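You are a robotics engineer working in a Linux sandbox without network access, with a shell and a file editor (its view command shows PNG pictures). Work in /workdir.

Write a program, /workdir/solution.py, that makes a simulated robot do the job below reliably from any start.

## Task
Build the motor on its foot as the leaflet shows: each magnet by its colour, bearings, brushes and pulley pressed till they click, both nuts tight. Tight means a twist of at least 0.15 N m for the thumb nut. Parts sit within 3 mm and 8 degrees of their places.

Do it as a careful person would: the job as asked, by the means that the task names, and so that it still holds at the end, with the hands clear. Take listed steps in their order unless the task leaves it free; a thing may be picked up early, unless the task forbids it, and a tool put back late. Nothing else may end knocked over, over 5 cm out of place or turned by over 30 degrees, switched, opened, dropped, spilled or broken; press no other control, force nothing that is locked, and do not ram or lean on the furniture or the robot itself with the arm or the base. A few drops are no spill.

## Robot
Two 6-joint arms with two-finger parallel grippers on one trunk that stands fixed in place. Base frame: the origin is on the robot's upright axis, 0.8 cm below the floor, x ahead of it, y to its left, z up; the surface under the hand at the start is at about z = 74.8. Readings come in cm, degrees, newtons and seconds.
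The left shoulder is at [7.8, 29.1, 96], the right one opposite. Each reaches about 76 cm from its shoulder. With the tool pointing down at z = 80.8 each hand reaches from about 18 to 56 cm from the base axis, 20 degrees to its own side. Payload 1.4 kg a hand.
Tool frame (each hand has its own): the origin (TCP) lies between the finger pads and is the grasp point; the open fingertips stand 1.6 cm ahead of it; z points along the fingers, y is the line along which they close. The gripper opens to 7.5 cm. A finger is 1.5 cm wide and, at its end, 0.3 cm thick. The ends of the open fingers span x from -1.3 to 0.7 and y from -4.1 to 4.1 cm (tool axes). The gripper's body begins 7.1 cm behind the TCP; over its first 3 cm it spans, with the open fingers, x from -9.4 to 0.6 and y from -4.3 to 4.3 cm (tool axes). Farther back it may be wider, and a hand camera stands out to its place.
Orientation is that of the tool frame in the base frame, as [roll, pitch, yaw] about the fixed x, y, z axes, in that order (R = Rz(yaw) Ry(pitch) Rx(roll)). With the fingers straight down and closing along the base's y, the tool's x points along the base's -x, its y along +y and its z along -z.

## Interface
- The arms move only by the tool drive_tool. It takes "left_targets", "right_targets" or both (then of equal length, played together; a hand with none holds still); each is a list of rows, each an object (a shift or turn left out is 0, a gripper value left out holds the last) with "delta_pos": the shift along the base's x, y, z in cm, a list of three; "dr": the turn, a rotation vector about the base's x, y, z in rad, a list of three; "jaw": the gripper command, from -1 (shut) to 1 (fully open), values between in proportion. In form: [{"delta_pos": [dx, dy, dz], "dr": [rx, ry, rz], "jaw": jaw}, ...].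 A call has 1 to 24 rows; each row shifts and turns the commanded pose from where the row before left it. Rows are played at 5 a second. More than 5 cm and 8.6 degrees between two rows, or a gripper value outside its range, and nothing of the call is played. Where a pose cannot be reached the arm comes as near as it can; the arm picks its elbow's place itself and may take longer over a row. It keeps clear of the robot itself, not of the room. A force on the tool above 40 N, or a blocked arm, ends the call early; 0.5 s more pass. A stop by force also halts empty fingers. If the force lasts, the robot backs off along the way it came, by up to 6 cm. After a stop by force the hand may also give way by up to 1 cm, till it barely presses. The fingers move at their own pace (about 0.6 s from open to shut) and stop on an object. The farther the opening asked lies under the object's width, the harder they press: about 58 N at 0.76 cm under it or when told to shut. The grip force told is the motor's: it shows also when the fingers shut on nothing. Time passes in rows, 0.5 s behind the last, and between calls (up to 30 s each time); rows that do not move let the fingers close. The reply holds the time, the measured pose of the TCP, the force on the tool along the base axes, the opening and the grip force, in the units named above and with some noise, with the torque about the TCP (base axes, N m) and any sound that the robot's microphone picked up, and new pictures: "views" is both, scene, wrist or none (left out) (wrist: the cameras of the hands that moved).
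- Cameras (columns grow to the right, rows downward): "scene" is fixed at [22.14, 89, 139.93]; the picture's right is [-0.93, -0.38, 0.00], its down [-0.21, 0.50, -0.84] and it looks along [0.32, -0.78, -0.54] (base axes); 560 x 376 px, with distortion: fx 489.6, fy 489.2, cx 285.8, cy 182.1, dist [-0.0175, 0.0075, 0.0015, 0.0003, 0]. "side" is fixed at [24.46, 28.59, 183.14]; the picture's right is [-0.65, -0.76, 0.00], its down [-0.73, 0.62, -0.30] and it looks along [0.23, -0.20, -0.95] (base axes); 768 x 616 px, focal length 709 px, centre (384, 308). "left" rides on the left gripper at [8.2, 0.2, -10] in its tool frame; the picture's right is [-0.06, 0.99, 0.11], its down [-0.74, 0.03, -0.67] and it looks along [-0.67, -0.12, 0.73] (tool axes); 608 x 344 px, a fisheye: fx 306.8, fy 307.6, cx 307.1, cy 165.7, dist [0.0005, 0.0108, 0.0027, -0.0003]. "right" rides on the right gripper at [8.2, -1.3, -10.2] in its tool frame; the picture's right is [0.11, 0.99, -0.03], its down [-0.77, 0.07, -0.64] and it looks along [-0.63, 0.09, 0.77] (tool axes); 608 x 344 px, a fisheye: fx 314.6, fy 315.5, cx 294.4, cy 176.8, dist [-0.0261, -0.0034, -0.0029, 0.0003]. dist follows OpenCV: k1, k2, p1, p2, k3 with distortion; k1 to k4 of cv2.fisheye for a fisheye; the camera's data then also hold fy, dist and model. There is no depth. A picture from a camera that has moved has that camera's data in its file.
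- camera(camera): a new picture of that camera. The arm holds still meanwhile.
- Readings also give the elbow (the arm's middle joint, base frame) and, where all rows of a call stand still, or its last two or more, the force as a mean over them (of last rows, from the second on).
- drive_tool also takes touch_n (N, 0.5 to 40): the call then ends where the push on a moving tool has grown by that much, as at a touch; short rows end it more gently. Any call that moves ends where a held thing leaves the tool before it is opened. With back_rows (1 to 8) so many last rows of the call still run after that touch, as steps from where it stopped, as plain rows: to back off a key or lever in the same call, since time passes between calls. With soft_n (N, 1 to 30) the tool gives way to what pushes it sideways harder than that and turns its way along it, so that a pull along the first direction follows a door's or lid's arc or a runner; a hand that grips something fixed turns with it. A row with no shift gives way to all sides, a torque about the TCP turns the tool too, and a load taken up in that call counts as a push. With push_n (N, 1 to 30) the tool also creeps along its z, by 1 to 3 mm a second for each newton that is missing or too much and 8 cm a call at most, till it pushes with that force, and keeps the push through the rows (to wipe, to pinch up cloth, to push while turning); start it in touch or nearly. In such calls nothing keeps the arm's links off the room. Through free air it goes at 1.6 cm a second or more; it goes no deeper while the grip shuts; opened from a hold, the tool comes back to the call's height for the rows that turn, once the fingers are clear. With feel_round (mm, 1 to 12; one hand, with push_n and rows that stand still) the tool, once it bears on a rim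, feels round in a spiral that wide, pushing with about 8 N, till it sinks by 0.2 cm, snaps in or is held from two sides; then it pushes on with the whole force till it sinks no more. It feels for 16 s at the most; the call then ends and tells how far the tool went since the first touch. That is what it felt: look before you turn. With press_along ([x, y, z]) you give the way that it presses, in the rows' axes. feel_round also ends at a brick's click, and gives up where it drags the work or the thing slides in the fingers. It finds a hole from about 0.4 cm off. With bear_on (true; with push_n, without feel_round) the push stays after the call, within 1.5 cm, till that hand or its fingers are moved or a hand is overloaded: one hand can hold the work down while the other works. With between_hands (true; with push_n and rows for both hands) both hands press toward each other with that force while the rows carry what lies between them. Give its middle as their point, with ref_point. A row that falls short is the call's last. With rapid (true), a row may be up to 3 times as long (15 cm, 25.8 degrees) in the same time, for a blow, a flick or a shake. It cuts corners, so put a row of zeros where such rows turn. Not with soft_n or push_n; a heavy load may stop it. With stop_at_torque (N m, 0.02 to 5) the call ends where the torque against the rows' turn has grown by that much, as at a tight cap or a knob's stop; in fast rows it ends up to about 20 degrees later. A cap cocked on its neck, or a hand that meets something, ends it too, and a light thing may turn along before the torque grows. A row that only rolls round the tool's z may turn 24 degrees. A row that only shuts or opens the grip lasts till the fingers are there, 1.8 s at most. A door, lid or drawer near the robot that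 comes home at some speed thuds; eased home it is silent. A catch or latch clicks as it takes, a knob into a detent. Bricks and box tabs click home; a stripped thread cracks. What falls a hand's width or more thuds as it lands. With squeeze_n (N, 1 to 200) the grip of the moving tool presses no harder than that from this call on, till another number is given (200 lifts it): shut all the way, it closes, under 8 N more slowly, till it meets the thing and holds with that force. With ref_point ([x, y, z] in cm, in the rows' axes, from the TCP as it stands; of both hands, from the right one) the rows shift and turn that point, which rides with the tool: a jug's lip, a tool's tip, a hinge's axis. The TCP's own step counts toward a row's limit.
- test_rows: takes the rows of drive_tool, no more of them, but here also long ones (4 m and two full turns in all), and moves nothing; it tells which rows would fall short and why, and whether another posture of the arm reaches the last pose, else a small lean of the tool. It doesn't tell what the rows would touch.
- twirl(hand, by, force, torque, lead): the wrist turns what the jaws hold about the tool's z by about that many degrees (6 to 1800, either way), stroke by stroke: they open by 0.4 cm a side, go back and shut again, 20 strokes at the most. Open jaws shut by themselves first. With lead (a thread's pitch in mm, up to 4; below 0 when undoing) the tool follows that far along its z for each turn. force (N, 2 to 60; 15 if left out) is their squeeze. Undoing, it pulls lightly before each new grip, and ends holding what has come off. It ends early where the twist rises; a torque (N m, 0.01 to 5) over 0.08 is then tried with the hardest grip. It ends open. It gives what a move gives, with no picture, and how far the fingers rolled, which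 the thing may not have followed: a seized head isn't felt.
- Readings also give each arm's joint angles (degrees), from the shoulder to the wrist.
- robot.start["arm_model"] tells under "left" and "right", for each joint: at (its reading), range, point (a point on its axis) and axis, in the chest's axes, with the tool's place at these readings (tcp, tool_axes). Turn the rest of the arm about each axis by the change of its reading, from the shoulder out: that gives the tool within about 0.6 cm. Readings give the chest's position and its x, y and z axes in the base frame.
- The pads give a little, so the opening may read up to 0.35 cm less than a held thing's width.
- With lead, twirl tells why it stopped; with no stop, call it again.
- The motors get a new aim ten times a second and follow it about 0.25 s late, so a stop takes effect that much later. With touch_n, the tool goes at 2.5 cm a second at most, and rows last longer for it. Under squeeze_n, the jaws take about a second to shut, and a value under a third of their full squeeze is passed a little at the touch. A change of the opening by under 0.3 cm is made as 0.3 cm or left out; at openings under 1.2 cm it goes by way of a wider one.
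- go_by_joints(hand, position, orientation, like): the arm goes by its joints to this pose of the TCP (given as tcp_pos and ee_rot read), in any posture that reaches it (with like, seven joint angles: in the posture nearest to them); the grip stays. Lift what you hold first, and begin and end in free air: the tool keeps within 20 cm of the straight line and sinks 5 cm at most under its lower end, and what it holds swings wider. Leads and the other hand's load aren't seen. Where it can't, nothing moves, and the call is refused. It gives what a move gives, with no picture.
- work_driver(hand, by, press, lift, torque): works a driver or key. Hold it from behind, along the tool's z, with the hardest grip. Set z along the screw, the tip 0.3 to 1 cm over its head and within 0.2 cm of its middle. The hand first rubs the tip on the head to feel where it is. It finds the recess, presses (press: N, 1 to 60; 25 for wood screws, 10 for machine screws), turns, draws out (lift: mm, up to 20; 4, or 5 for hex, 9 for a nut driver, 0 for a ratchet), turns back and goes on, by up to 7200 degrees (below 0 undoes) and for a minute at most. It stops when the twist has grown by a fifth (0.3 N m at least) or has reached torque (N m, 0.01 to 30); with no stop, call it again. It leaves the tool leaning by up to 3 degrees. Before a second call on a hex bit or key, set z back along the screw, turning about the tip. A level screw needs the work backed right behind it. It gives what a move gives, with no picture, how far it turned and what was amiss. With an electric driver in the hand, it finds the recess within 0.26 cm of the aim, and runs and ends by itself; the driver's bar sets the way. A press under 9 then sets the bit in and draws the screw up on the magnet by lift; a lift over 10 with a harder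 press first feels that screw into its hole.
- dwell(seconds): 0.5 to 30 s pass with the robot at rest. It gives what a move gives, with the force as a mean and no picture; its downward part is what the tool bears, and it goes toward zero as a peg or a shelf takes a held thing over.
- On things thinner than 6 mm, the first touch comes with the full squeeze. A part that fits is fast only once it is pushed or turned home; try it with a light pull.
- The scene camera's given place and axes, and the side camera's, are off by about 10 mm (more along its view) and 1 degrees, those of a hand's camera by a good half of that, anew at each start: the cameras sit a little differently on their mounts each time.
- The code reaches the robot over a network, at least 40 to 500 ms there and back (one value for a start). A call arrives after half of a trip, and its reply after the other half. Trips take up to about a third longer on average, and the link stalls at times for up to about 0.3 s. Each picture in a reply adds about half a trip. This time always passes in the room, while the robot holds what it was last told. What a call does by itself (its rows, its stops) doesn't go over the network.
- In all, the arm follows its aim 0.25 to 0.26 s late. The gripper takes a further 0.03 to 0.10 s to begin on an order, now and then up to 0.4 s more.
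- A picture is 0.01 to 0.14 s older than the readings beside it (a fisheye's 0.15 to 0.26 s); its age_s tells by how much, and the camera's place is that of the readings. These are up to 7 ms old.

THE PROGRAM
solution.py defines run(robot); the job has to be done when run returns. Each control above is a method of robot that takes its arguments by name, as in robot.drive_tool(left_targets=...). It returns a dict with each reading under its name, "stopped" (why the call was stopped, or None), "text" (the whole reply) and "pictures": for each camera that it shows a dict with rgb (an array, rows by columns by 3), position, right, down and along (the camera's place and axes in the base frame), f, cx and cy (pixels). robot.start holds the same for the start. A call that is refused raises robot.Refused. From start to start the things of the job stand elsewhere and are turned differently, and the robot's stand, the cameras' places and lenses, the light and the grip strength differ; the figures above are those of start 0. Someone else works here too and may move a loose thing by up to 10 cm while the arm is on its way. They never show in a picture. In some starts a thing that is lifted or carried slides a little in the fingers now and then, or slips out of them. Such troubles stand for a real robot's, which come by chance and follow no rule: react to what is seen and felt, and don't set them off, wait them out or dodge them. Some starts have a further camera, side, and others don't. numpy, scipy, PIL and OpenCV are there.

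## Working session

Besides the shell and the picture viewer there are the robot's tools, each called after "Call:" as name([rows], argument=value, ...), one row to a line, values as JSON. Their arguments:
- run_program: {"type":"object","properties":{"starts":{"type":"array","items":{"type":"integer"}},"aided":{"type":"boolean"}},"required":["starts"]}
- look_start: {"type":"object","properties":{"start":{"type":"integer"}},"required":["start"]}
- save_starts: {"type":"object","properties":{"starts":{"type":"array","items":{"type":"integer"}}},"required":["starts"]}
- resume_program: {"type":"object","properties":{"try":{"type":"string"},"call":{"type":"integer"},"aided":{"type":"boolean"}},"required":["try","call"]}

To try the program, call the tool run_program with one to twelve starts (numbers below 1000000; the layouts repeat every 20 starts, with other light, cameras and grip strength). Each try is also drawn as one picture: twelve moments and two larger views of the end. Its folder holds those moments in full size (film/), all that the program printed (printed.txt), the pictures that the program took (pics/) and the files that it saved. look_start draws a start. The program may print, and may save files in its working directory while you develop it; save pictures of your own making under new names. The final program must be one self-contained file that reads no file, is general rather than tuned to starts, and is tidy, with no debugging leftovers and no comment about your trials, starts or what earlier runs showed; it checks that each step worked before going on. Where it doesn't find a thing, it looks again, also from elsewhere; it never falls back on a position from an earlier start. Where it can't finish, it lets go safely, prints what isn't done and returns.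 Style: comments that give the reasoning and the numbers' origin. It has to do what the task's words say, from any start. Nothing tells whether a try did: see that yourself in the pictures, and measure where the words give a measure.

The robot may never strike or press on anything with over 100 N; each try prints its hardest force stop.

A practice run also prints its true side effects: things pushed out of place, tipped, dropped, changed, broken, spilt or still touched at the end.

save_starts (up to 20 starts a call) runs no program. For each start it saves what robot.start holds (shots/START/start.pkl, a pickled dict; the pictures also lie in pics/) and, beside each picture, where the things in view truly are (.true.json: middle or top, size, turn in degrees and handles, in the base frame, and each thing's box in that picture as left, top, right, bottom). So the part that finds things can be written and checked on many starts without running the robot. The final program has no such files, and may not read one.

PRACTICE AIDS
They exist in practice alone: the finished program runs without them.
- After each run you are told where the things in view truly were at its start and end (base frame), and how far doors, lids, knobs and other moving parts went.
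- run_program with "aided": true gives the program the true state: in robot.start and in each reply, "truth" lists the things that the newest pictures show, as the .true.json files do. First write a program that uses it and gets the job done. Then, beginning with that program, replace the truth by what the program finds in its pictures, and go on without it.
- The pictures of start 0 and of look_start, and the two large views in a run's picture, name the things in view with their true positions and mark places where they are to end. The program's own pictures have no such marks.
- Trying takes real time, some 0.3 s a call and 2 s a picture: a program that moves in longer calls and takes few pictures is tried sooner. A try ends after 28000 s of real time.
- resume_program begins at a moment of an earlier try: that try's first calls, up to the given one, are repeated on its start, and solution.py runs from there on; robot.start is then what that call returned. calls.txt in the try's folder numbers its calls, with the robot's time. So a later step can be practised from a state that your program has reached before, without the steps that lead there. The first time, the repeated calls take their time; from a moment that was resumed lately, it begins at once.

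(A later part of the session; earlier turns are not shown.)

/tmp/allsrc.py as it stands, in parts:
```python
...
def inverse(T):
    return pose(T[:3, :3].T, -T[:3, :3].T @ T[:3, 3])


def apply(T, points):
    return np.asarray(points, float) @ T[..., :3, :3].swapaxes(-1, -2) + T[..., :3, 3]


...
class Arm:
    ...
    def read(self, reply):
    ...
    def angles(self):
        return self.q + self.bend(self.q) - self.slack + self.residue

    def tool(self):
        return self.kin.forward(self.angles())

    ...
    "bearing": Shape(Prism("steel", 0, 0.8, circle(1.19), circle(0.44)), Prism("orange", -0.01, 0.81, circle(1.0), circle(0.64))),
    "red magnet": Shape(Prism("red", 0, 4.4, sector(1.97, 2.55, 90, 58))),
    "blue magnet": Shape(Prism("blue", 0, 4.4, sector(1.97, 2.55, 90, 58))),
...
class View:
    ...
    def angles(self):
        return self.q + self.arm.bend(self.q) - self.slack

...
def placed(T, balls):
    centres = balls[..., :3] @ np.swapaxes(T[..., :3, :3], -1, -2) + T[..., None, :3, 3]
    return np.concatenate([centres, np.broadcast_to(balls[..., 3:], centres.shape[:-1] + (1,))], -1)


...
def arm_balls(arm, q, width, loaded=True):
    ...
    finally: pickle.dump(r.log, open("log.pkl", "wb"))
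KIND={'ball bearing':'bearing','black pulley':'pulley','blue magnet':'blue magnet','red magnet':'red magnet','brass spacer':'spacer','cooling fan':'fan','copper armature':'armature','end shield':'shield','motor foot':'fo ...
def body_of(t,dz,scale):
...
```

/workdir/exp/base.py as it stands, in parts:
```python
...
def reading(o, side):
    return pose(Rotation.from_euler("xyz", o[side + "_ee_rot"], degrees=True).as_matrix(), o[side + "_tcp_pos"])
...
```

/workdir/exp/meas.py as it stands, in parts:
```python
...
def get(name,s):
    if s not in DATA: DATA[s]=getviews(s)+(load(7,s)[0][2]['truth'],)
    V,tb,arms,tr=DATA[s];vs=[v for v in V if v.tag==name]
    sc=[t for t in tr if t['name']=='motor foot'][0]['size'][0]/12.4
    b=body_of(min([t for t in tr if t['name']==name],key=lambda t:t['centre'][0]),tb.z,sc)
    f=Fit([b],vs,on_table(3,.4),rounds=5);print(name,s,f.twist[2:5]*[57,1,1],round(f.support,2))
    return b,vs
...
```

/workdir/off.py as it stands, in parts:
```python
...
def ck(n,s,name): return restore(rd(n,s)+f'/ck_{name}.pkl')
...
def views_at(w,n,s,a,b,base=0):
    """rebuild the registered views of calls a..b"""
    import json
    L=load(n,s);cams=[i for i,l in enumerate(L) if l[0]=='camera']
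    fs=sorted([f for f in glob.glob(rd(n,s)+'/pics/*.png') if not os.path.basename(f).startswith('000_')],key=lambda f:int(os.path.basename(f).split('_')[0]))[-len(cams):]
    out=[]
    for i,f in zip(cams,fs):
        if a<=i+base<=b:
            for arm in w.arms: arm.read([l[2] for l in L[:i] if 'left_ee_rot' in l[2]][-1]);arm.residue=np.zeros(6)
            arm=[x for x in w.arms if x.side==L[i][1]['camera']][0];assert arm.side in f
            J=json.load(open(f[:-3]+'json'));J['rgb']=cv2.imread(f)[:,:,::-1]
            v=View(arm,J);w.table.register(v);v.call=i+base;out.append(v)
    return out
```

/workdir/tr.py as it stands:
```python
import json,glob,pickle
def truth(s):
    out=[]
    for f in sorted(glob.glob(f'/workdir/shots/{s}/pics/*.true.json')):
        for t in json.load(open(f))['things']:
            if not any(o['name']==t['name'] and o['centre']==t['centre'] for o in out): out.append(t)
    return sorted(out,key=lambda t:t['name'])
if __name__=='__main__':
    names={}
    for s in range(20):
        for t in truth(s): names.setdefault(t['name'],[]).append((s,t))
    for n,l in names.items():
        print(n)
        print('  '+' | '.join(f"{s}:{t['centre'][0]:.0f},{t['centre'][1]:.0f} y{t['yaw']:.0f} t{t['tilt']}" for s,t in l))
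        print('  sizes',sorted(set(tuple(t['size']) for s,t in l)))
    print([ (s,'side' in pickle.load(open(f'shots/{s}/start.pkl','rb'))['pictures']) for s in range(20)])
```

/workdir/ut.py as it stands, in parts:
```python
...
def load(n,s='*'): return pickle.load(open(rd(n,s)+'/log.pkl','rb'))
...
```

View /tmp/a.png

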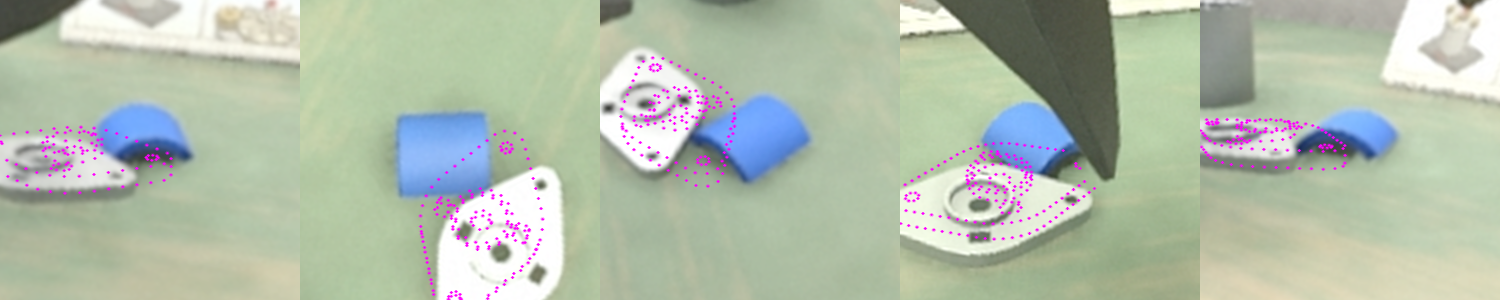

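```bash
cd /workdir && export OMP_NUM_THREADS=1 && cat > t_.py <<'E'
from off import *
w=ck(30,10,'03');L=load(30,10)
for c in (156,157,740,741,745,758):
    o=[l[2] for l in L[:c+1] if 'left_ee_rot' in l[2]][-1]
    for a in w.arms: a.read(o);a.residue=np.zeros(6)
    a,b=w.arms
    A,B=(arm_balls(x,x.angles(),x.width,False) for x in w.arms)
    D=cdist(A[:,:3],B[:,:3])-A[:,3:]-B[:,3];i,j=np.unravel_index(D.argmin(),D.shape)
    print(c,a.q.round(),b.q.round(),a.width,b.width,'gap %.1f'%D.min(),apply(inverse(a.tool()),A[i,:3]).round(1),A[i,3],apply(inverse(b.tool()),B[j,:3]).round(1),B[j,3],'true-read',[(x.tool()[:3,3]-x.reading[:3,3]).round(1) for x in w.arms])
# smallest gaps without complaint
for s in (3,4,5,6,8):
    w=ck(30,s,'03');L=load(30,s);out=[]
    for c,l in enumerate(L):
        if l[0]=='camera' and 'left_ee_rot' in L[c-1][2]:
            for a in w.arms: a.read(L[c-1][2]);a.residue=np.zeros(6)
            A,B=(arm_balls(x,x.angles(),x.width,False) for x in w.arms)
            g=(cdist(A[:,:3],B[:,:3])-A[:,3:]-B[:,3]).min()
            A,B=(placed(x.reading@inverse(x.tool()),X) for x,X in zip(w.arms,(A,B)))
            out.append((round((cdist(A[:,:3],B[:,:3])-A[:,3:]-B[:,3]).min(),1),round(g,1)))
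    print(s,np.array(sorted(set(out))[:4]).tolist())
for s in (3,4,11):
    L=load(30,s);last={}
    for c,l in enumerate(L):
        for t in l[2].get('truth') or []:
            if t['name'] in('steel motor can','red magnet') and s!=4 or s==4 and 'brush' in t['name'] and t['centre'][1]>0:
                if t['name'] in last and 3<np.linalg.norm(np.subtract(t['centre'],last[t['name']][1]))<11 and abs(t['centre'][2]-last[t['name']][1][2])<.2: print(s,t['name'],last[t['name']],c,t['centre'])
                last[t['name']]=(c,t['centre'])
E
python3 t_.py; cat src/i_watch.py
```

```text
156 [ 44.  34. 107.  30. 109.  55.] [ 13.  43.  87.  53.  29. 111.] 2.26 7.51 gap 2.6 [ -7.9  -5.4 -16.6] 3.8 [ 0.5 -3.9  1.4] 0.18 true-read [array([-0.4, -0.4,  0.1]), array([ 0.7,  0.1, -0.8])]
157 [ 44.  34. 107.  30. 109.  55.] [ 13.  43.  86.  53.  30. 111.] 2.26 7.51 gap 2.6 [ -7.9  -5.4 -16.6] 3.8 [ 0.5 -3.9  1.4] 0.18 true-read [array([-0.4, -0.4,  0.1]), array([ 0.7,  0.1, -0.8])]
740 [ 15.  11. 103.  67.  94.  28.] [ 88.  37.  78.  46. 151. -74.] 5.81 7.44 gap -0.5 [  8.8   1.6 -11. ] 1.8 [-2.  -4.7 -4.2] 1.0 true-read [array([ 0.1, -0. , -0.1]), array([ 1.3, -0.4, -0.3])]
741 [ 17.  12. 102.  67.  95.  27.] [ 88.  37.  78.  48. 151. -72.] 5.81 7.36 gap -0.6 [  8.8   1.6 -11. ] 1.8 [-2.  -4.7 -4.2] 1.0 true-read [array([ 0.1, -0.1, -0.1]), array([ 1.3, -0.4, -0.2])]
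745 [ 17.  12. 102.  67.  95.  27.] [ 88.  37.  78.  48. 151. -72.] 5.81 7.36 gap -0.6 [  8.8   1.6 -11. ] 1.8 [-2.  -4.7 -4.2] 1.0 true-read [array([ 0.1, -0.1, -0.1]), array([ 1.3, -0.4, -0.2])]
758 [32. 24. 91. 63. 94. 51.] [ 98.  27.  86.  26. 161. -90.] 5.81 7.47 gap 6.9 [  4.3  12.7 -31.1] 4.2 [ 0.5 -3.9  1.4] 0.18 true-read [array([-0.1, -0.3, -0. ]), array([ 1.4, -0.2, -0.5])]
3 [[1.6, 1.7], [3.1, 3.9], [3.1, 4.0], [3.2, 4.1]]
4 [[-0.6, 0.1], [-0.4, 0.3], [-0.2, 0.4], [3.2, 2.9]]
5 [[2.2, 3.6], [2.9, 3.9], [3.0, 4.5], [3.1, 4.4]]
6 [[2.1, 2.9], [2.3, 3.3], [2.4, 3.7], [2.5, 3.6]]
8 [[1.9, 1.9], [2.5, 2.5], [2.9, 2.8], [3.2, 3.1]]
3 steel motor can (257, [54.4, 27.1, 76.4]) 258 [51.6, 22.5, 76.4]
4 yellow carbon brush (1237, [33.4, 11.3, 82.9]) 1238 [33.5, 7.3, 83.0]
4 yellow carbon brush (1238, [33.5, 7.3, 83.0]) 1238 [33.4, 11.3, 82.9]
4 yellow carbon brush (1238, [33.4, 11.3, 82.9]) 1239 [33.5, 7.3, 83.0]
4 yellow carbon brush (1239, [33.5, 7.3, 83.0]) 1239 [33.4, 11.3, 82.9]
4 yellow carbon brush (1239, [33.4, 11.3, 82.9]) 1240 [33.5, 7.3, 83.0]
4 yellow carbon brush (1240, [33.5, 7.3, 83.0]) 1240 [33.4, 11.3, 82.9]
4 yellow carbon brush (1240, [33.4, 11.3, 82.9]) 1241 [33.5, 7.3, 83.0]
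4 yellow carbon brush (1241, [33.5, 7.3, 83.0]) 1241 [33.4, 11.3, 82.9]
4 yellow carbon brush (1241, [33.4, 11.3, 82.9]) 1242 [33.5, 7.3, 83.0]
4 yellow carbon brush (1242, [33.5, 7.3, 83.0]) 1242 [33.4, 11.3, 82.9]
4 yellow carbon brush (1242, [33.4, 11.3, 82.9]) 1243 [33.5, 7.3, 83.0]
4 yellow carbon brush (1243, [33.5, 7.3, 83.0]) 1243 [33.4, 11.3, 82.9]
4 yellow carbon brush (1243, [33.4, 11.3, 82.9]) 1244 [33.5, 7.3, 82.9]
4 yellow carbon brush (1244, [33.5, 7.3, 82.9]) 1244 [33.4, 11.3, 82.9]
4 yellow carbon brush (1244, [33.4, 11.3, 82.9]) 1245 [33.5, 7.3, 82.9]
4 yellow carbon brush (1245, [33.5, 7.3, 82.9]) 1245 [33.5, 11.3, 82.9]
4 yellow carbon brush (1245, [33.5, 11.3, 82.9]) 1246 [33.5, 7.3, 82.9]
4 yellow carbon brush (1246, [33.5, 7.3, 82.9]) 1246 [33.4, 11.3, 82.9]
4 yellow carbon brush (1246, [33.4, 11.3, 82.9]) 1247 [33.5, 7.3, 82.9]
4 yellow carbon brush (1247, [33.5, 7.3, 82.9]) 1247 [33.4, 11.3, 82.9]
4 yellow carbon brush (1247, [33.4, 11.3, 82.9]) 1248 [33.5, 7.3, 82.9]
4 yellow carbon brush (1248, [33.5, 7.3, 82.9]) 1248 [33.4, 11.3, 82.9]
4 yellow carbon brush (1248, [33.4, 11.3, 82.9]) 1249 [33.5, 7.3, 82.9]
4 yellow carbon brush (1249, [33.5, 7.3, 82.9]) 1249 [33.4, 11.3, 82.9]
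4 yellow carbon brush (1249, [33.4, 11.3, 82.9]) 1250 [33.5, 7.3, 82.9]
4 yellow carbon brush (1250, [33.5, 7.3, 82.9]) 1250 [33.4, 11.3, 82.9]
4 yellow carbon brush (1250, [33.4, 11.3, 82.9]) 1251 [33.5, 7.3, 82.9]
4 yellow carbon brush (1251, [33.5, 7.3, 82.9]) 1251 [33.4, 11.3, 82.9]
4 yellow carbon brush (1251, [33.4, 11.3, 82.9]) 1252 [33.5, 7.3, 82.9]
4 yellow carbon brush (1252, [33.5, 7.3, 82.9]) 1252 [33.4, 11.3, 82.9]
4 yellow carbon brush (1252, [33.4, 11.3, 82.9]) 1253 [33.5, 7.3, 82.9]
4 yellow carbon brush (1253, [33.5, 7.3, 82.9]) 1253 [33.4, 11.3, 82.9]
4 yellow carbon brush (1253, [33.4, 11.3, 82.9]) 1254 [33.5, 7.3, 82.9]
4 yellow carbon brush (1254, [33.5, 7.3, 82.9]) 1254 [33.4, 11.3, 82.9]
4 yellow carbon brush (1254, [33.4, 11.3, 82.9]) 1255 [33.5, 7.3, 82.9]
4 yellow carbon brush (1255, [33.5, 7.3, 82.9]) 1255 [33.4, 11.3, 82.9]
4 yellow carbon brush (1255, [33.4, 11.3, 82.9]) 1256 [33.5, 7.3, 82.9]
4 yellow carbon brush (1256, [33.5, 7.3, 82.9]) 1256 [33.4, 11.3, 82.9]
4 yellow carbon brush (1256, [33.4, 11.3, 82.9]) 1257 [33.5, 7.3, 82.9]
4 yellow carbon brush (1257, [33.5, 7.3, 82.9]) 1257 [33.4, 11.3, 82.9]
4 yellow carbon brush (1257, [33.4, 11.3, 82.9]) 1258 [33.5, 7.3, 82.9]
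4 yellow carbon brush (1258, [33.5, 7.3, 82.9]) 1258 [33.4, 11.3, 82.9]
4 yellow carbon brush (1258, [33.4, 11.3, 82.9]) 1259 [33.5, 7.3, 82.9]
4 yellow carbon brush (1259, [33.5, 7.3, 82.9]) 1259 [33.4, 11.3, 82.9]
4 yellow carbon brush (1259, [33.4, 11.3, 82.9]) 1260 [33.5, 7.3, 82.9]
4 yellow carbon brush (1260, [33.5, 7.3, 82.9]) 1260 [33.4, 11.3, 82.9]
4 yellow carbon brush (1260, [33.4, 11.3, 82.9]) 1261 [33.5, 7.3, 82.9]
4 yellow carbon brush (1261, [33.5, 7.3, 82.9]) 1261 [33.4, 11.3, 82.9]
4 yellow carbon brush (1261, [33.4, 11.3, 82.9]) 1262 [33.5, 7.3, 82.9]
4 yellow carbon brush (1262, [33.5, 7.3, 82.9]) 1262 [33.4, 11.3, 82.9]
4 yellow carbon brush (1262, [33.4, 11.3, 82.9]) 1263 [33.5, 7.3, 82.9]
4 yellow carbon brush (1263, [33.5, 7.3, 82.9]) 1263 [33.4, 11.3, 82.9]
4 yellow carbon brush (1263, [33.4, 11.3, 82.9]) 1264 [33.5, 7.3, 82.9]
4 yellow carbon brush (1264, [33.5, 7.3, 82.9]) 1264 [33.4, 11.3, 82.9]
4 yellow carbon brush (1264, [33.4, 11.3, 82.9]) 1265 [33.5, 7.3, 82.9]
4 yellow carbon brush (1265, [33.5, 7.3, 82.9]) 1265 [33.4, 11.3, 82.9]
4 yellow carbon brush (1265, [33.4, 11.3, 82.9]) 1266 [33.5, 7.3, 82.9]
4 yellow carbon brush (1266, [33.5, 7.3, 82.9]) 1266 [33.4, 11.3, 82.9]
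4 yellow carbon brush (1266, [33.4, 11.3, 82.9]) 1267 [33.5, 7.3, 82.9]
4 yellow carbon brush (1267, [33.5, 7.3, 82.9]) 1267 [33.4, 11.3, 82.9]
4 yellow carbon brush (1267, [33.4, 11.3, 82.9]) 1268 [33.5, 7.3, 82.9]
4 yellow carbon brush (1268, [33.5, 7.3, 82.9]) 1268 [33.4, 11.3, 82.9]
4 yellow carbon brush (1268, [33.4, 11.3, 82.9]) 1269 [33.5, 7.3, 82.9]
4 yellow carbon brush (1269, [33.5, 7.3, 82.9]) 1269 [33.4, 11.3, 82.9]
4 yellow carbon brush (1269, [33.4, 11.3, 82.9]) 1270 [33.5, 7.3, 82.9]
4 yellow carbon brush (1270, [33.5, 7.3, 82.9]) 1270 [33.4, 11.3, 82.9]
4 yellow carbon brush (1270, [33.4, 11.3, 82.9]) 1271 [33.5, 7.3, 82.9]
4 yellow carbon brush (1271, [33.5, 7.3, 82.9]) 1271 [33.4, 11.3, 82.9]
4 yellow carbon brush (1271, [33.4, 11.3, 82.9]) 1272 [33.5, 7.3, 82.9]
4 yellow carbon brush (1272, [33.5, 7.3, 82.9]) 1272 [33.4, 11.3, 82.9]
4 yellow carbon brush (1272, [33.4, 11.3, 82.9]) 1273 [33.5, 7.3, 82.9]
4 yellow carbon brush (1273, [33.5, 7.3, 82.9]) 1273 [33.4, 11.3, 82.9]
4 yellow carbon brush (1273, [33.4, 11.3, 82.9]) 1274 [33.5, 7.3, 82.9]
4 yellow carbon brush (1274, [33.5, 7.3, 82.9]) 1274 [33.4, 11.3, 82.9]
4 yellow carbon brush (1274, [33.4, 11.3, 82.9]) 1275 [33.5, 7.3, 82.9]
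4 yellow carbon brush (1275, [33.5, 7.3, 82.9]) 1275 [33.4, 11.3, 82.9]
4 yellow carbon brush (1275, [33.4, 11.3, 82.9]) 1276 [33.5, 7.3, 82.9]
4 yellow carbon brush (1276, [33.5, 7.3, 82.9]) 1276 [33.4, 11.3, 82.9]
4 yellow carbon brush (1276, [33.4, 11.3, 82.9]) 1277 [33.5, 7.3, 82.9]
4 yellow carbon brush (1277, [33.5, 7.3, 82.9]) 1277 [33.4, 11.3, 82.9]
4 yellow carbon brush (1277, [33.4, 11.3, 82.9]) 1278 [33.5, 7.3, 82.9]
4 yellow carbon brush (1278, [33.5, 7.3, 82.9]) 1278 [33.4, 11.3, 82.9]
4 yellow carbon brush (1278, [33.4, 11.3, 82.9]) 1279 [33.5, 7.3, 82.9]
4 yellow carbon brush (1279, [33.5, 7.3, 82.9]) 1279 [33.4, 11.3, 82.9]
4 yellow carbon brush (1279, [33.4, 11.3, 82.9]) 1280 [33.5, 7.3, 82.9]
4 yellow carbon brush (1280, [33.5, 7.3, 82.9]) 1280 [33.5, 11.3, 82.9]
4 yellow carbon brush (1280, [33.5, 11.3, 82.9]) 1281 [33.5, 7.3, 82.9]
4 yellow carbon brush (1281, [33.5, 7.3, 82.9]) 1281 [33.5, 11.3, 82.9]
4 yellow carbon brush (1281, [33.5, 11.3, 82.9]) 1282 [33.5, 7.3, 82.9]
4 yellow carbon brush (1282, [33.5, 7.3, 82.9]) 1282 [33.4, 11.3, 82.9]
4 yellow carbon brush (1282, [33.4, 11.3, 82.9]) 1283 [33.5, 7.3, 82.9]
4 yellow carbon brush (1283, [33.5, 7.3, 82.9]) 1283 [33.4, 11.3, 82.9]
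4 yellow carbon brush (1283, [33.4, 11.3, 82.9]) 1284 [33.5, 7.3, 82.9]
4 yellow carbon brush (1284, [33.5, 7.3, 82.9]) 1284 [33.4, 11.3, 82.9]
4 yellow carbon brush (1284, [33.4, 11.3, 82.9]) 1285 [33.5, 7.3, 82.9]
4 yellow carbon brush (1285, [33.5, 7.3, 82.9]) 1285 [33.4, 11.3, 82.9]
4 yellow carbon brush (1285, [33.4, 11.3, 82.9]) 1286 [33.5, 7.3, 82.9]
4 yellow carbon brush (1286, [33.5, 7.3, 82.9]) 1286 [33.4, 11.3, 82.9]
4 yellow carbon brush (1286, [33.4, 11.3, 82.9]) 1287 [33.5, 7.3, 82.9]
4 yellow carbon brush (1287, [33.5, 7.3, 82.9]) 1287 [33.4, 11.3, 82.9]
4 yellow carbon brush (1287, [33.4, 11.3, 82.9]) 1288 [33.5, 7.3, 82.9]
4 yellow carbon brush (1288, [33.5, 7.3, 82.9]) 1288 [33.4, 11.3, 82.9]
4 yellow carbon brush (1288, [33.4, 11.3, 82.9]) 1289 [33.5, 7.3, 82.9]
4 yellow carbon brush (1289, [33.5, 7.3, 82.9]) 1289 [33.4, 11.3, 82.9]
4 yellow carbon brush (1289, [33.4, 11.3, 82.9]) 1290 [33.5, 7.3, 82.9]
4 yellow carbon brush (1290, [33.5, 7.3, 82.9]) 1290 [33.4, 11.3, 82.9]
4 yellow carbon brush (1290, [33.4, 11.3, 82.9]) 1291 [33.5, 7.3, 82.9]
4 yellow carbon brush (1291, [33.5, 7.3, 82.9]) 1291 [33.4, 11.3, 82.9]
4 yellow carbon brush (1291, [33.4, 11.3, 82.9]) 1292 [33.5, 7.3, 82.9]
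4 yellow carbon brush (1292, [33.5, 7.3, 82.9]) 1292 [33.4, 11.3, 82.9]
4 yellow carbon brush (1292, [33.4, 11.3, 82.9]) 1293 [33.5, 7.3, 82.9]
4 yellow carbon brush (1293, [33.5, 7.3, 82.9]) 1293 [33.4, 11.3, 82.9]
4 yellow carbon brush (1293, [33.4, 11.3, 82.9]) 1294 [33.5, 7.3, 82.9]
4 yellow carbon brush (1294, [33.5, 7.3, 82.9]) 1294 [33.4, 11.3, 82.9]
4 yellow carbon brush (1294, [33.4, 11.3, 82.9]) 1295 [33.5, 7.3, 82.9]
4 yellow carbon brush (1295, [33.5, 7.3, 82.9]) 1295 [33.4, 11.3, 82.9]
4 yellow carbon brush (1295, [33.4, 11.3, 82.9]) 1296 [33.5, 7.3, 82.9]
4 yellow carbon brush (1296, [33.5, 7.3, 82.9]) 1296 [33.4, 11.3, 82.9]
4 yellow carbon brush (1296, [33.4, 11.3, 82.9]) 1297 [33.5, 7.3, 82.9]
4 yellow carbon brush (1297, [33.5, 7.3, 82.9]) 1297 [33.4, 11.3, 82.9]
4 yellow carbon brush (1297, [33.4, 11.3, 82.9]) 1298 [33.5, 7.3, 82.9]
4 yellow carbon brush (1298, [33.5, 7.3, 82.9]) 1298 [33.4, 11.3, 82.9]
4 yellow carbon brush (1298, [33.4, 11.3, 82.9]) 1299 [33.5, 7.3, 82.9]
4 yellow carbon brush (1299, [33.5, 7.3, 82.9]) 1299 [33.4, 11.3, 82.9]
4 yellow carbon brush (1299, [33.4, 11.3, 82.9]) 1300 [33.5, 7.3, 82.9]
4 yellow carbon brush (1300, [33.5, 7.3, 82.9]) 1300 [33.4, 11.3, 82.9]
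4 yellow carbon brush (1300, [33.4, 11.3, 82.9]) 1301 [33.5, 7.3, 82.9]
4 yellow carbon brush (1301, [33.5, 7.3, 82.9]) 1301 [33.4, 11.3, 82.9]
4 yellow carbon brush (1301, [33.4, 11.3, 82.9]) 1302 [33.5, 7.3, 82.9]
4 yellow carbon brush (1302, [33.5, 7.3, 82.9]) 1302 [33.4, 11.3, 82.9]
4 yellow carbon brush (1302, [33.4, 11.3, 82.9]) 1303 [33.5, 7.3, 82.9]
4 yellow carbon brush (1303, [33.5, 7.3, 82.9]) 1303 [33.4, 11.3, 82.9]
4 yellow carbon brush (1303, [33.4, 11.3, 82.9]) 1304 [33.5, 7.3, 82.9]
4 yellow carbon brush (1304, [33.5, 7.3, 82.9]) 1304 [33.4, 11.3, 82.9]
4 yellow carbon brush (1304, [33.4, 11.3, 82.9]) 1305 [33.5, 7.3, 82.9]
4 yellow carbon brush (1305, [33.5, 7.3, 82.9]) 1305 [33.4, 11.3, 82.9]
4 yellow carbon brush (1305, [33.4, 11.3, 82.9]) 1306 [33.5, 7.3, 82.9]
4 yellow carbon brush (1306, [33.5, 7.3, 82.9]) 1306 [33.4, 11.3, 82.9]
4 yellow carbon brush (1306, [33.4, 11.3, 82.9]) 1307 [33.5, 7.3, 82.9]
4 yellow carbon brush (1307, [33.5, 7.3, 82.9]) 1307 [33.4, 11.3, 82.9]
4 yellow carbon brush (1307, [33.4, 11.3, 82.9]) 1308 [33.5, 7.3, 82.9]
4 yellow carbon brush (1308, [33.5, 7.3, 82.9]) 1308 [33.4, 11.3, 82.9]
4 yellow carbon brush (1308, [33.4, 11.3, 82.9]) 1309 [33.5, 7.3, 82.9]
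4 yellow carbon brush (1309, [33.5, 7.3, 82.9]) 1309 [33.4, 11.3, 82.9]
4 yellow carbon brush (1309, [33.4, 11.3, 82.9]) 1310 [33.5, 7.3, 82.9]
4 yellow carbon brush (1310, [33.5, 7.3, 82.9]) 1310 [33.4, 11.3, 82.9]
4 yellow carbon brush (1310, [33.4, 11.3, 82.9]) 1311 [33.5, 7.3, 82.9]
4 yellow carbon brush (1311, [33.5, 7.3, 82.9]) 1311 [33.4, 11.3, 82.9]
4 yellow carbon brush (1311, [33.4, 11.3, 82.9]) 1312 [33.5, 7.3, 82.9]
4 yellow carbon brush (1312, [33.5, 7.3, 82.9]) 1312 [33.5, 11.3, 82.9]
4 yellow carbon brush (1312, [33.5, 11.3, 82.9]) 1313 [33.5, 7.3, 82.9]
4 yellow carbon brush (1313, [33.5, 7.3, 82.9]) 1313 [33.5, 11.3, 82.9]
4 yellow carbon brush (1313, [33.5, 11.3, 82.9]) 1314 [33.5, 7.3, 82.9]
4 yellow carbon brush (1314, [33.5, 7.3, 82.9]) 1314 [33.5, 11.3, 82.9]
4 yellow carbon brush (1314, [33.5, 11.3, 82.9]) 1315 [33.5, 7.3, 82.9]
4 yellow carbon brush (1315, [33.5, 7.3, 82.9]) 1315 [33.5, 11.3, 82.9]
4 yellow carbon brush (1315, [33.5, 11.3, 82.9]) 1316 [33.5, 7.3, 82.9]
4 yellow carbon brush (1316, [33.5, 7.3, 82.9]) 1316 [33.5, 11.3, 82.9]
4 yellow carbon brush (1316, [33.5, 11.3, 82.9]) 1317 [33.5, 7.3, 82.9]
4 yellow carbon brush (1317, [33.5, 7.3, 82.9]) 1317 [33.5, 11.3, 82.9]
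4 yellow carbon brush (1317, [33.5, 11.3, 82.9]) 1318 [33.5, 7.3, 82.9]
4 yellow carbon brush (1318, [33.5, 7.3, 82.9]) 1318 [33.5, 11.3, 82.9]
4 yellow carbon brush (1318, [33.5, 11.3, 82.9]) 1319 [33.5, 7.3, 82.9]
4 yellow carbon brush (1319, [33.5, 7.3, 82.9]) 1319 [33.5, 11.3, 82.9]
4 yellow carbon brush (1319, [33.5, 11.3, 82.9]) 1320 [33.5, 7.3, 82.9]
4 yellow carbon brush (1320, [33.5, 7.3, 82.9]) 1320 [33.5, 11.3, 82.9]
4 yellow carbon brush (1320, [33.5, 11.3, 82.9]) 1321 [33.5, 7.3, 82.9]
4 yellow carbon brush (1321, [33.5, 7.3, 82.9]) 1321 [33.5, 11.3, 82.9]
4 yellow carbon brush (1321, [33.5, 11.3, 82.9]) 1322 [33.5, 7.3, 82.9]
4 yellow carbon brush (1322, [33.5, 7.3, 82.9]) 1322 [33.5, 11.3, 82.9]
4 yellow carbon brush (1322, [33.5, 11.3, 82.9]) 1323 [33.5, 7.3, 82.9]
4 yellow carbon brush (1323, [33.5, 7.3, 82.9]) 1323 [33.5, 11.3, 82.9]
4 yellow carbon brush (1323, [33.5, 11.3, 82.9]) 1324 [33.5, 7.3, 82.9]
4 yellow carbon brush (1324, [33.5, 7.3, 82.9]) 1324 [33.5, 11.3, 82.9]
4 yellow carbon brush (1324, [33.5, 11.3, 82.9]) 1325 [33.5, 7.3, 82.9]
4 yellow carbon brush (1325, [33.5, 7.3, 82.9]) 1325 [33.5, 11.3, 82.9]
4 yellow carbon brush (1325, [33.5, 11.3, 82.9]) 1326 [33.5, 7.3, 82.9]
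4 yellow carbon brush (1326, [33.5, 7.3, 82.9]) 1326 [33.5, 11.3, 82.9]
4 yellow carbon brush (1326, [33.5, 11.3, 82.9]) 1327 [33.5, 7.3, 82.9]
4 yellow carbon brush (1327, [33.5, 7.3, 82.9]) 1327 [33.5, 11.3, 82.9]
4 yellow carbon brush (1327, [33.5, 11.3, 82.9]) 1328 [33.5, 7.3, 82.9]
4 yellow carbon brush (1328, [33.5, 7.3, 82.9]) 1328 [33.5, 11.3, 82.9]
4 yellow carbon brush (1328, [33.5, 11.3, 82.9]) 1329 [33.5, 7.3, 82.9]
4 yellow carbon brush (1329, [33.5, 7.3, 82.9]) 1329 [33.5, 11.3, 82.9]
4 yellow carbon brush (1329, [33.5, 11.3, 82.9]) 1330 [33.5, 7.3, 82.9]
4 yellow carbon brush (1330, [33.5, 7.3, 82.9]) 1330 [33.5, 11.3, 82.9]
4 yellow carbon brush (1330, [33.5, 11.3, 82.9]) 1331 [33.5, 7.3, 82.9]
4 yellow carbon brush (1331, [33.5, 7.3, 82.9]) 1331 [33.5, 11.3, 82.9]
< truncated lines 201-1928 >
...2, 8.6, 82.9]) 2195 [35.5, 12.4, 82.9]
4 yellow carbon brush (2195, [35.5, 12.4, 82.9]) 2196 [34.2, 8.6, 82.9]
4 yellow carbon brush (2196, [34.2, 8.6, 82.9]) 2196 [35.5, 12.4, 82.9]
4 yellow carbon brush (2196, [35.5, 12.4, 82.9]) 2197 [34.2, 8.6, 82.9]
4 yellow carbon brush (2197, [34.2, 8.6, 82.9]) 2197 [35.5, 12.4, 82.9]
4 yellow carbon brush (2197, [35.5, 12.4, 82.9]) 2198 [34.2, 8.6, 82.9]
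4 yellow carbon brush (2198, [34.2, 8.6, 82.9]) 2198 [35.5, 12.4, 82.9]
4 yellow carbon brush (2198, [35.5, 12.4, 82.9]) 2199 [34.2, 8.6, 82.9]
4 yellow carbon brush (2199, [34.2, 8.6, 82.9]) 2199 [35.5, 12.4, 82.9]
4 yellow carbon brush (2199, [35.5, 12.4, 82.9]) 2200 [34.2, 8.6, 82.9]
4 yellow carbon brush (2200, [34.2, 8.6, 82.9]) 2200 [35.5, 12.4, 82.9]
4 yellow carbon brush (2200, [35.5, 12.4, 82.9]) 2201 [34.2, 8.6, 82.9]
4 yellow carbon brush (2201, [34.2, 8.6, 82.9]) 2201 [35.5, 12.4, 82.9]
4 yellow carbon brush (2201, [35.5, 12.4, 82.9]) 2202 [34.2, 8.6, 82.9]
4 yellow carbon brush (2202, [34.2, 8.6, 82.9]) 2202 [35.5, 12.4, 82.9]
4 yellow carbon brush (2202, [35.5, 12.4, 82.9]) 2203 [34.2, 8.6, 82.9]
4 yellow carbon brush (2203, [34.2, 8.6, 82.9]) 2203 [35.5, 12.4, 82.9]
4 yellow carbon brush (2203, [35.5, 12.4, 82.9]) 2204 [34.2, 8.6, 82.9]
4 yellow carbon brush (2204, [34.2, 8.6, 82.9]) 2204 [35.5, 12.4, 82.9]
4 yellow carbon brush (2204, [35.5, 12.4, 82.9]) 2205 [34.2, 8.6, 82.9]
4 yellow carbon brush (2205, [34.2, 8.6, 82.9]) 2205 [35.5, 12.4, 82.9]
4 yellow carbon brush (2205, [35.5, 12.4, 82.9]) 2206 [34.2, 8.6, 82.9]
4 yellow carbon brush (2206, [34.2, 8.6, 82.9]) 2206 [35.5, 12.4, 82.9]
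4 yellow carbon brush (2206, [35.5, 12.4, 82.9]) 2207 [34.2, 8.6, 82.9]
4 yellow carbon brush (2207, [34.2, 8.6, 82.9]) 2207 [35.5, 12.4, 82.9]
4 yellow carbon brush (2207, [35.5, 12.4, 82.9]) 2208 [34.2, 8.6, 82.9]
4 yellow carbon brush (2208, [34.2, 8.6, 82.9]) 2208 [35.5, 12.4, 82.9]
4 yellow carbon brush (2208, [35.5, 12.4, 82.9]) 2209 [34.2, 8.6, 82.9]
4 yellow carbon brush (2209, [34.2, 8.6, 82.9]) 2209 [35.5, 12.4, 82.9]
4 yellow carbon brush (2209, [35.5, 12.4, 82.9]) 2210 [34.2, 8.6, 82.9]
4 yellow carbon brush (2210, [34.2, 8.6, 82.9]) 2210 [35.5, 12.4, 82.9]
4 yellow carbon brush (2210, [35.5, 12.4, 82.9]) 2211 [34.2, 8.6, 82.9]
4 yellow carbon brush (2211, [34.2, 8.6, 82.9]) 2211 [35.5, 12.4, 82.9]
4 yellow carbon brush (2211, [35.5, 12.4, 82.9]) 2212 [34.2, 8.6, 82.9]
4 yellow carbon brush (2212, [34.2, 8.6, 82.9]) 2212 [35.5, 12.4, 82.9]
4 yellow carbon brush (2212, [35.5, 12.4, 82.9]) 2213 [34.2, 8.6, 82.9]
4 yellow carbon brush (2213, [34.2, 8.6, 82.9]) 2213 [35.5, 12.4, 82.9]
4 yellow carbon brush (2213, [35.5, 12.4, 82.9]) 2214 [34.2, 8.6, 82.9]
4 yellow carbon brush (2214, [34.2, 8.6, 82.9]) 2214 [35.5, 12.4, 82.9]
4 yellow carbon brush (2214, [35.5, 12.4, 82.9]) 2215 [34.2, 8.6, 82.9]
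4 yellow carbon brush (2215, [34.2, 8.6, 82.9]) 2215 [35.5, 12.4, 82.9]
4 yellow carbon brush (2215, [35.5, 12.4, 82.9]) 2216 [34.2, 8.6, 82.9]
4 yellow carbon brush (2216, [34.2, 8.6, 82.9]) 2216 [35.5, 12.4, 82.9]
4 yellow carbon brush (2216, [35.5, 12.4, 82.9]) 2217 [34.2, 8.6, 82.9]
4 yellow carbon brush (2217, [34.2, 8.6, 82.9]) 2217 [35.5, 12.4, 82.9]
4 yellow carbon brush (2217, [35.5, 12.4, 82.9]) 2218 [34.2, 8.6, 82.9]
4 yellow carbon brush (2218, [34.2, 8.6, 82.9]) 2218 [35.5, 12.4, 82.9]
4 yellow carbon brush (2218, [35.5, 12.4, 82.9]) 2219 [34.2, 8.6, 82.9]
4 yellow carbon brush (2219, [34.2, 8.6, 82.9]) 2219 [35.5, 12.4, 82.9]
4 yellow carbon brush (2219, [35.5, 12.4, 82.9]) 2220 [34.2, 8.6, 82.9]
4 yellow carbon brush (2220, [34.2, 8.6, 82.9]) 2220 [35.5, 12.4, 82.9]
4 yellow carbon brush (2220, [35.5, 12.4, 82.9]) 2221 [34.2, 8.6, 82.9]
4 yellow carbon brush (2221, [34.2, 8.6, 82.9]) 2221 [35.5, 12.4, 82.9]
4 yellow carbon brush (2221, [35.5, 12.4, 82.9]) 2222 [34.2, 8.6, 82.9]
4 yellow carbon brush (2222, [34.2, 8.6, 82.9]) 2222 [35.5, 12.4, 82.9]
4 yellow carbon brush (2222, [35.5, 12.4, 82.9]) 2223 [34.2, 8.6, 82.9]
4 yellow carbon brush (2223, [34.2, 8.6, 82.9]) 2223 [35.5, 12.4, 82.9]
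4 yellow carbon brush (2223, [35.5, 12.4, 82.9]) 2224 [34.2, 8.6, 82.9]
4 yellow carbon brush (2224, [34.2, 8.6, 82.9]) 2224 [35.5, 12.4, 82.9]
4 yellow carbon brush (2224, [35.5, 12.4, 82.9]) 2225 [34.2, 8.6, 82.9]
4 yellow carbon brush (2225, [34.2, 8.6, 82.9]) 2225 [35.5, 12.4, 82.9]
4 yellow carbon brush (2225, [35.5, 12.4, 82.9]) 2226 [34.2, 8.6, 82.9]
4 yellow carbon brush (2226, [34.2, 8.6, 82.9]) 2226 [35.5, 12.4, 82.9]
4 yellow carbon brush (2226, [35.5, 12.4, 82.9]) 2227 [34.2, 8.6, 82.9]
4 yellow carbon brush (2227, [34.2, 8.6, 82.9]) 2227 [35.5, 12.4, 82.9]
4 yellow carbon brush (2227, [35.5, 12.4, 82.9]) 2228 [34.2, 8.6, 82.9]
4 yellow carbon brush (2228, [34.2, 8.6, 82.9]) 2228 [35.5, 12.4, 82.9]
4 yellow carbon brush (2228, [35.5, 12.4, 82.9]) 2229 [34.2, 8.6, 82.9]
4 yellow carbon brush (2229, [34.2, 8.6, 82.9]) 2229 [35.5, 12.4, 82.9]
4 yellow carbon brush (2229, [35.5, 12.4, 82.9]) 2230 [34.2, 8.6, 82.9]
4 yellow carbon brush (2230, [34.2, 8.6, 82.9]) 2230 [35.5, 12.4, 82.9]
4 yellow carbon brush (2230, [35.5, 12.4, 82.9]) 2231 [34.2, 8.6, 82.9]
4 yellow carbon brush (2231, [34.2, 8.6, 82.9]) 2231 [35.5, 12.4, 82.9]
4 yellow carbon brush (2231, [35.5, 12.4, 82.9]) 2232 [34.2, 8.6, 82.9]
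4 yellow carbon brush (2232, [34.2, 8.6, 82.9]) 2232 [35.5, 12.4, 82.9]
4 yellow carbon brush (2232, [35.5, 12.4, 82.9]) 2233 [34.2, 8.6, 82.9]
4 yellow carbon brush (2233, [34.2, 8.6, 82.9]) 2233 [35.5, 12.4, 82.9]
4 yellow carbon brush (2233, [35.5, 12.4, 82.9]) 2234 [34.2, 8.6, 82.9]
4 yellow carbon brush (2234, [34.2, 8.6, 82.9]) 2234 [35.5, 12.4, 82.9]
4 yellow carbon brush (2234, [35.5, 12.4, 82.9]) 2235 [34.2, 8.6, 82.9]
4 yellow carbon brush (2235, [34.2, 8.6, 82.9]) 2235 [35.5, 12.4, 82.9]
4 yellow carbon brush (2235, [35.5, 12.4, 82.9]) 2236 [34.2, 8.6, 82.9]
4 yellow carbon brush (2236, [34.2, 8.6, 82.9]) 2236 [35.5, 12.4, 82.9]
4 yellow carbon brush (2236, [35.5, 12.4, 82.9]) 2237 [34.2, 8.6, 82.9]
4 yellow carbon brush (2237, [34.2, 8.6, 82.9]) 2237 [35.5, 12.4, 82.9]
4 yellow carbon brush (2237, [35.5, 12.4, 82.9]) 2238 [34.2, 8.6, 82.9]
4 yellow carbon brush (2238, [34.2, 8.6, 82.9]) 2238 [35.5, 12.4, 82.9]
4 yellow carbon brush (2238, [35.5, 12.4, 82.9]) 2239 [34.2, 8.6, 82.9]
4 yellow carbon brush (2239, [34.2, 8.6, 82.9]) 2239 [35.5, 12.4, 82.9]
4 yellow carbon brush (2239, [35.5, 12.4, 82.9]) 2240 [34.2, 8.6, 82.9]
4 yellow carbon brush (2240, [34.2, 8.6, 82.9]) 2240 [35.5, 12.4, 82.9]
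4 yellow carbon brush (2240, [35.5, 12.4, 82.9]) 2241 [34.2, 8.6, 82.9]
4 yellow carbon brush (2241, [34.2, 8.6, 82.9]) 2241 [35.5, 12.4, 82.9]
4 yellow carbon brush (2241, [35.5, 12.4, 82.9]) 2242 [34.2, 8.6, 82.9]
4 yellow carbon brush (2242, [34.2, 8.6, 82.9]) 2242 [35.5, 12.4, 82.9]
4 yellow carbon brush (2242, [35.5, 12.4, 82.9]) 2243 [34.2, 8.6, 82.9]
4 yellow carbon brush (2243, [34.2, 8.6, 82.9]) 2243 [35.5, 12.4, 82.9]
4 yellow carbon brush (2243, [35.5, 12.4, 82.9]) 2244 [34.2, 8.6, 82.9]
4 yellow carbon brush (2244, [34.2, 8.6, 82.9]) 2244 [35.5, 12.4, 82.9]
4 yellow carbon brush (2244, [35.5, 12.4, 82.9]) 2245 [34.2, 8.6, 82.9]
4 yellow carbon brush (2245, [34.2, 8.6, 82.9]) 2245 [35.5, 12.4, 82.9]
4 yellow carbon brush (2245, [35.5, 12.4, 82.9]) 2246 [34.2, 8.6, 82.9]
4 yellow carbon brush (2246, [34.2, 8.6, 82.9]) 2246 [35.5, 12.4, 82.9]
4 yellow carbon brush (2246, [35.5, 12.4, 82.9]) 2247 [34.2, 8.6, 82.9]
4 yellow carbon brush (2247, [34.2, 8.6, 82.9]) 2247 [35.5, 12.4, 82.9]
4 yellow carbon brush (2247, [35.5, 12.4, 82.9]) 2248 [34.2, 8.6, 82.9]
4 yellow carbon brush (2248, [34.2, 8.6, 82.9]) 2248 [35.5, 12.4, 82.9]
4 yellow carbon brush (2248, [35.5, 12.4, 82.9]) 2249 [34.2, 8.6, 82.9]
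4 yellow carbon brush (2249, [34.2, 8.6, 82.9]) 2249 [35.5, 12.4, 82.9]
4 yellow carbon brush (2249, [35.5, 12.4, 82.9]) 2250 [34.2, 8.6, 82.9]
4 yellow carbon brush (2250, [34.2, 8.6, 82.9]) 2250 [35.5, 12.4, 82.9]
4 yellow carbon brush (2250, [35.5, 12.4, 82.9]) 2251 [34.2, 8.6, 82.9]
4 yellow carbon brush (2251, [34.2, 8.6, 82.9]) 2251 [35.5, 12.4, 82.9]
4 yellow carbon brush (2251, [35.5, 12.4, 82.9]) 2252 [34.2, 8.6, 82.9]
4 yellow carbon brush (2252, [34.2, 8.6, 82.9]) 2252 [35.5, 12.4, 82.9]
4 yellow carbon brush (2252, [35.5, 12.4, 82.9]) 2253 [34.2, 8.6, 82.9]
4 yellow carbon brush (2253, [34.2, 8.6, 82.9]) 2253 [35.5, 12.4, 82.9]
4 yellow carbon brush (2253, [35.5, 12.4, 82.9]) 2254 [34.2, 8.6, 82.9]
4 yellow carbon brush (2254, [34.2, 8.6, 82.9]) 2254 [35.5, 12.4, 82.9]
4 yellow carbon brush (2254, [35.5, 12.4, 82.9]) 2255 [34.2, 8.6, 82.9]
4 yellow carbon brush (2255, [34.2, 8.6, 82.9]) 2255 [35.5, 12.4, 82.9]
4 yellow carbon brush (2255, [35.5, 12.4, 82.9]) 2256 [34.2, 8.6, 82.9]
4 yellow carbon brush (2256, [34.2, 8.6, 82.9]) 2256 [35.5, 12.4, 82.9]
4 yellow carbon brush (2256, [35.5, 12.4, 82.9]) 2257 [34.2, 8.6, 82.9]
4 yellow carbon brush (2257, [34.2, 8.6, 82.9]) 2257 [35.5, 12.4, 82.9]
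4 yellow carbon brush (2257, [35.5, 12.4, 82.9]) 2258 [34.2, 8.6, 82.9]
4 yellow carbon brush (2258, [34.2, 8.6, 82.9]) 2258 [35.5, 12.4, 82.9]
4 yellow carbon brush (2258, [35.5, 12.4, 82.9]) 2259 [34.2, 8.6, 82.9]
4 yellow carbon brush (2259, [34.2, 8.6, 82.9]) 2259 [35.5, 12.4, 82.9]
4 yellow carbon brush (2259, [35.5, 12.4, 82.9]) 2260 [34.2, 8.6, 82.9]
4 yellow carbon brush (2260, [34.2, 8.6, 82.9]) 2260 [35.5, 12.4, 82.9]
4 yellow carbon brush (2260, [35.5, 12.4, 82.9]) 2261 [34.2, 8.6, 82.9]
4 yellow carbon brush (2261, [34.2, 8.6, 82.9]) 2261 [35.5, 12.4, 82.9]
4 yellow carbon brush (2261, [35.5, 12.4, 82.9]) 2262 [34.2, 8.6, 82.9]
4 yellow carbon brush (2262, [34.2, 8.6, 82.9]) 2262 [35.5, 12.4, 82.9]
4 yellow carbon brush (2262, [35.5, 12.4, 82.9]) 2263 [34.2, 8.6, 82.9]
4 yellow carbon brush (2263, [34.2, 8.6, 82.9]) 2263 [35.5, 12.4, 82.9]
4 yellow carbon brush (2263, [35.5, 12.4, 82.9]) 2264 [34.2, 8.6, 82.9]
4 yellow carbon brush (2264, [34.2, 8.6, 82.9]) 2264 [35.5, 12.4, 82.9]
4 yellow carbon brush (2264, [35.5, 12.4, 82.9]) 2265 [34.2, 8.6, 82.9]
4 yellow carbon brush (2265, [34.2, 8.6, 82.9]) 2265 [35.5, 12.4, 82.9]
4 yellow carbon brush (2265, [35.5, 12.4, 82.9]) 2266 [34.2, 8.6, 82.9]
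4 yellow carbon brush (2266, [34.2, 8.6, 82.9]) 2266 [35.5, 12.4, 82.9]
4 yellow carbon brush (2266, [35.5, 12.4, 82.9]) 2267 [34.2, 8.6, 82.9]
4 yellow carbon brush (2267, [34.2, 8.6, 82.9]) 2267 [35.5, 12.4, 82.9]
4 yellow carbon brush (2267, [35.5, 12.4, 82.9]) 2268 [34.2, 8.6, 82.9]
4 yellow carbon brush (2268, [34.2, 8.6, 82.9]) 2268 [35.5, 12.4, 82.9]
4 yellow carbon brush (2268, [35.5, 12.4, 82.9]) 2269 [34.2, 8.6, 82.9]
4 yellow carbon brush (2269, [34.2, 8.6, 82.9]) 2269 [35.5, 12.4, 82.9]
4 yellow carbon brush (2269, [35.5, 12.4, 82.9]) 2270 [34.2, 8.6, 82.9]
4 yellow carbon brush (2270, [34.2, 8.6, 82.9]) 2270 [35.5, 12.4, 82.9]
4 yellow carbon brush (2270, [35.5, 12.4, 82.9]) 2271 [34.2, 8.6, 82.9]
4 yellow carbon brush (2271, [34.2, 8.6, 82.9]) 2271 [35.5, 12.4, 82.9]
4 yellow carbon brush (2271, [35.5, 12.4, 82.9]) 2272 [34.2, 8.6, 82.9]
4 yellow carbon brush (2272, [34.2, 8.6, 82.9]) 2272 [35.5, 12.4, 82.9]
4 yellow carbon brush (2272, [35.5, 12.4, 82.9]) 2273 [34.2, 8.6, 82.9]
4 yellow carbon brush (2273, [34.2, 8.6, 82.9]) 2273 [35.5, 12.4, 82.9]
4 yellow carbon brush (2273, [35.5, 12.4, 82.9]) 2274 [34.2, 8.6, 82.9]
4 yellow carbon brush (2274, [34.2, 8.6, 82.9]) 2274 [35.5, 12.4, 82.9]
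4 yellow carbon brush (2274, [35.5, 12.4, 82.9]) 2275 [34.2, 8.6, 82.9]
4 yellow carbon brush (2275, [34.2, 8.6, 82.9]) 2275 [35.5, 12.4, 82.9]
4 yellow carbon brush (2275, [35.5, 12.4, 82.9]) 2276 [34.2, 8.6, 82.9]
4 yellow carbon brush (2276, [34.2, 8.6, 82.9]) 2276 [35.5, 12.4, 82.9]
11 red magnet (43, [35.6, 17.7, 74.0]) 44 [37.8, 22.8, 74.0]


# ---------------------------------------------------------------- choosing where to look from

class Outlook:
    """What a hand's camera would see from a tool pose."""
    project = View.project

    def __init__(self, arm, tool, width):
        self.lens, self.T = arm.lens, tool @ arm.mount
        self.hands = lambda: ((tool, width), (arm.other.tool(), arm.other.width))


def insight(view, body, others, point, reach):
    """How well (an inverse covariance) a body's edges round a point tell its place in a view."""
    eye = view.T[:3, 3]
    points, directions = body.edges(eye)
    near = np.linalg.norm(points - point, axis=1) < reach
    points, directions = points[near], directions[near]
    seen = unhidden(view, points, [b for b in others if b is not body])
    across = unit(np.cross(points[seen] - eye, directions[seen])) * view.lens.focal[0] / np.linalg.norm(point - eye)
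    return across.T @ across / (20 + len(across)) / 0.3 ** 2


def outlooks(room, arm, point, rng, near=21, far=35, count=9000):
    """Joint angles, well clear of everything, from which the arm's camera has a point in its picture."""
    azimuth, height = rng.uniform(0, 2 * math.pi, count), np.radians(rng.uniform(15, 70, count))
    along = np.c_[np.cos(azimuth) * np.cos(height), np.sin(azimuth) * np.cos(height), -np.sin(height)]
    right = unit(np.cross(UP, along))
    # The point is to lie in the half of the picture that the fingers leave free.
    aside = Rotation.from_euler("ZYX", rng.uniform([-170, -34, -19], [170, 34, -3], (count, 3)), degrees=True).as_matrix()
    cameras = np.tile(np.eye(4), (count, 1, 1))
    cameras[:, :3, :3] = np.stack([right, np.cross(along, right), along], -1) @ aside
    cameras[:, :3, 3] = point - along * rng.uniform(near, far, (count, 1))
    q, margins = arm.kin.solve(cameras @ inverse(arm.mount))
    q = q[margins > 6]
    for every in (6, 1):
        balls = arm_balls(arm, q, OPEN)[:, ::-every]
        q = q[(room.gaps(balls).min(1) > 2.2) & (room.arm_gaps(arm, balls).min(1) > 1.5)]
    return q


def travel(arm, q):
    """About how many cm the hand moves on the way to joint angles."""
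    return np.linalg.norm((q - arm.angles()) * LEVERS, axis=-1)


def insights(room, views, body, point, reach):
    return sum((insight(view, body, room.bodies, point, reach) for view in views), np.eye(3) / 0.3 ** 2)


def best_outlook(room, arm, bodies, point, known, rng, reach):
    """Where an arm's camera adds most to what the known views tell of the bodies' places round a point."""
    before = [insights(room, known, body, point, reach) for body in bodies]

    def doubt(q):
        view = Outlook(arm, arm.kin.forward(q), OPEN)
        return sum(np.trace(np.linalg.inv(H + insight(view, body, room.bodies, point, reach))) for body, H in zip(bodies, before))

    here = arm.angles()
    found = [(doubt(q) * (1 + travel(arm, q) / 150), q) for q in outlooks(room, arm, point, rng)[:70]]
    if arm.width > OPEN - 0.5 and room.arm_gaps(arm, arm_balls(arm, here, OPEN)).min() > 1.0:
        found.append((0.8 * doubt(here), None))
    if not found:
        raise Failure("there is no room to look")
    return min(found, key=lambda pair: pair[0])[1]
```

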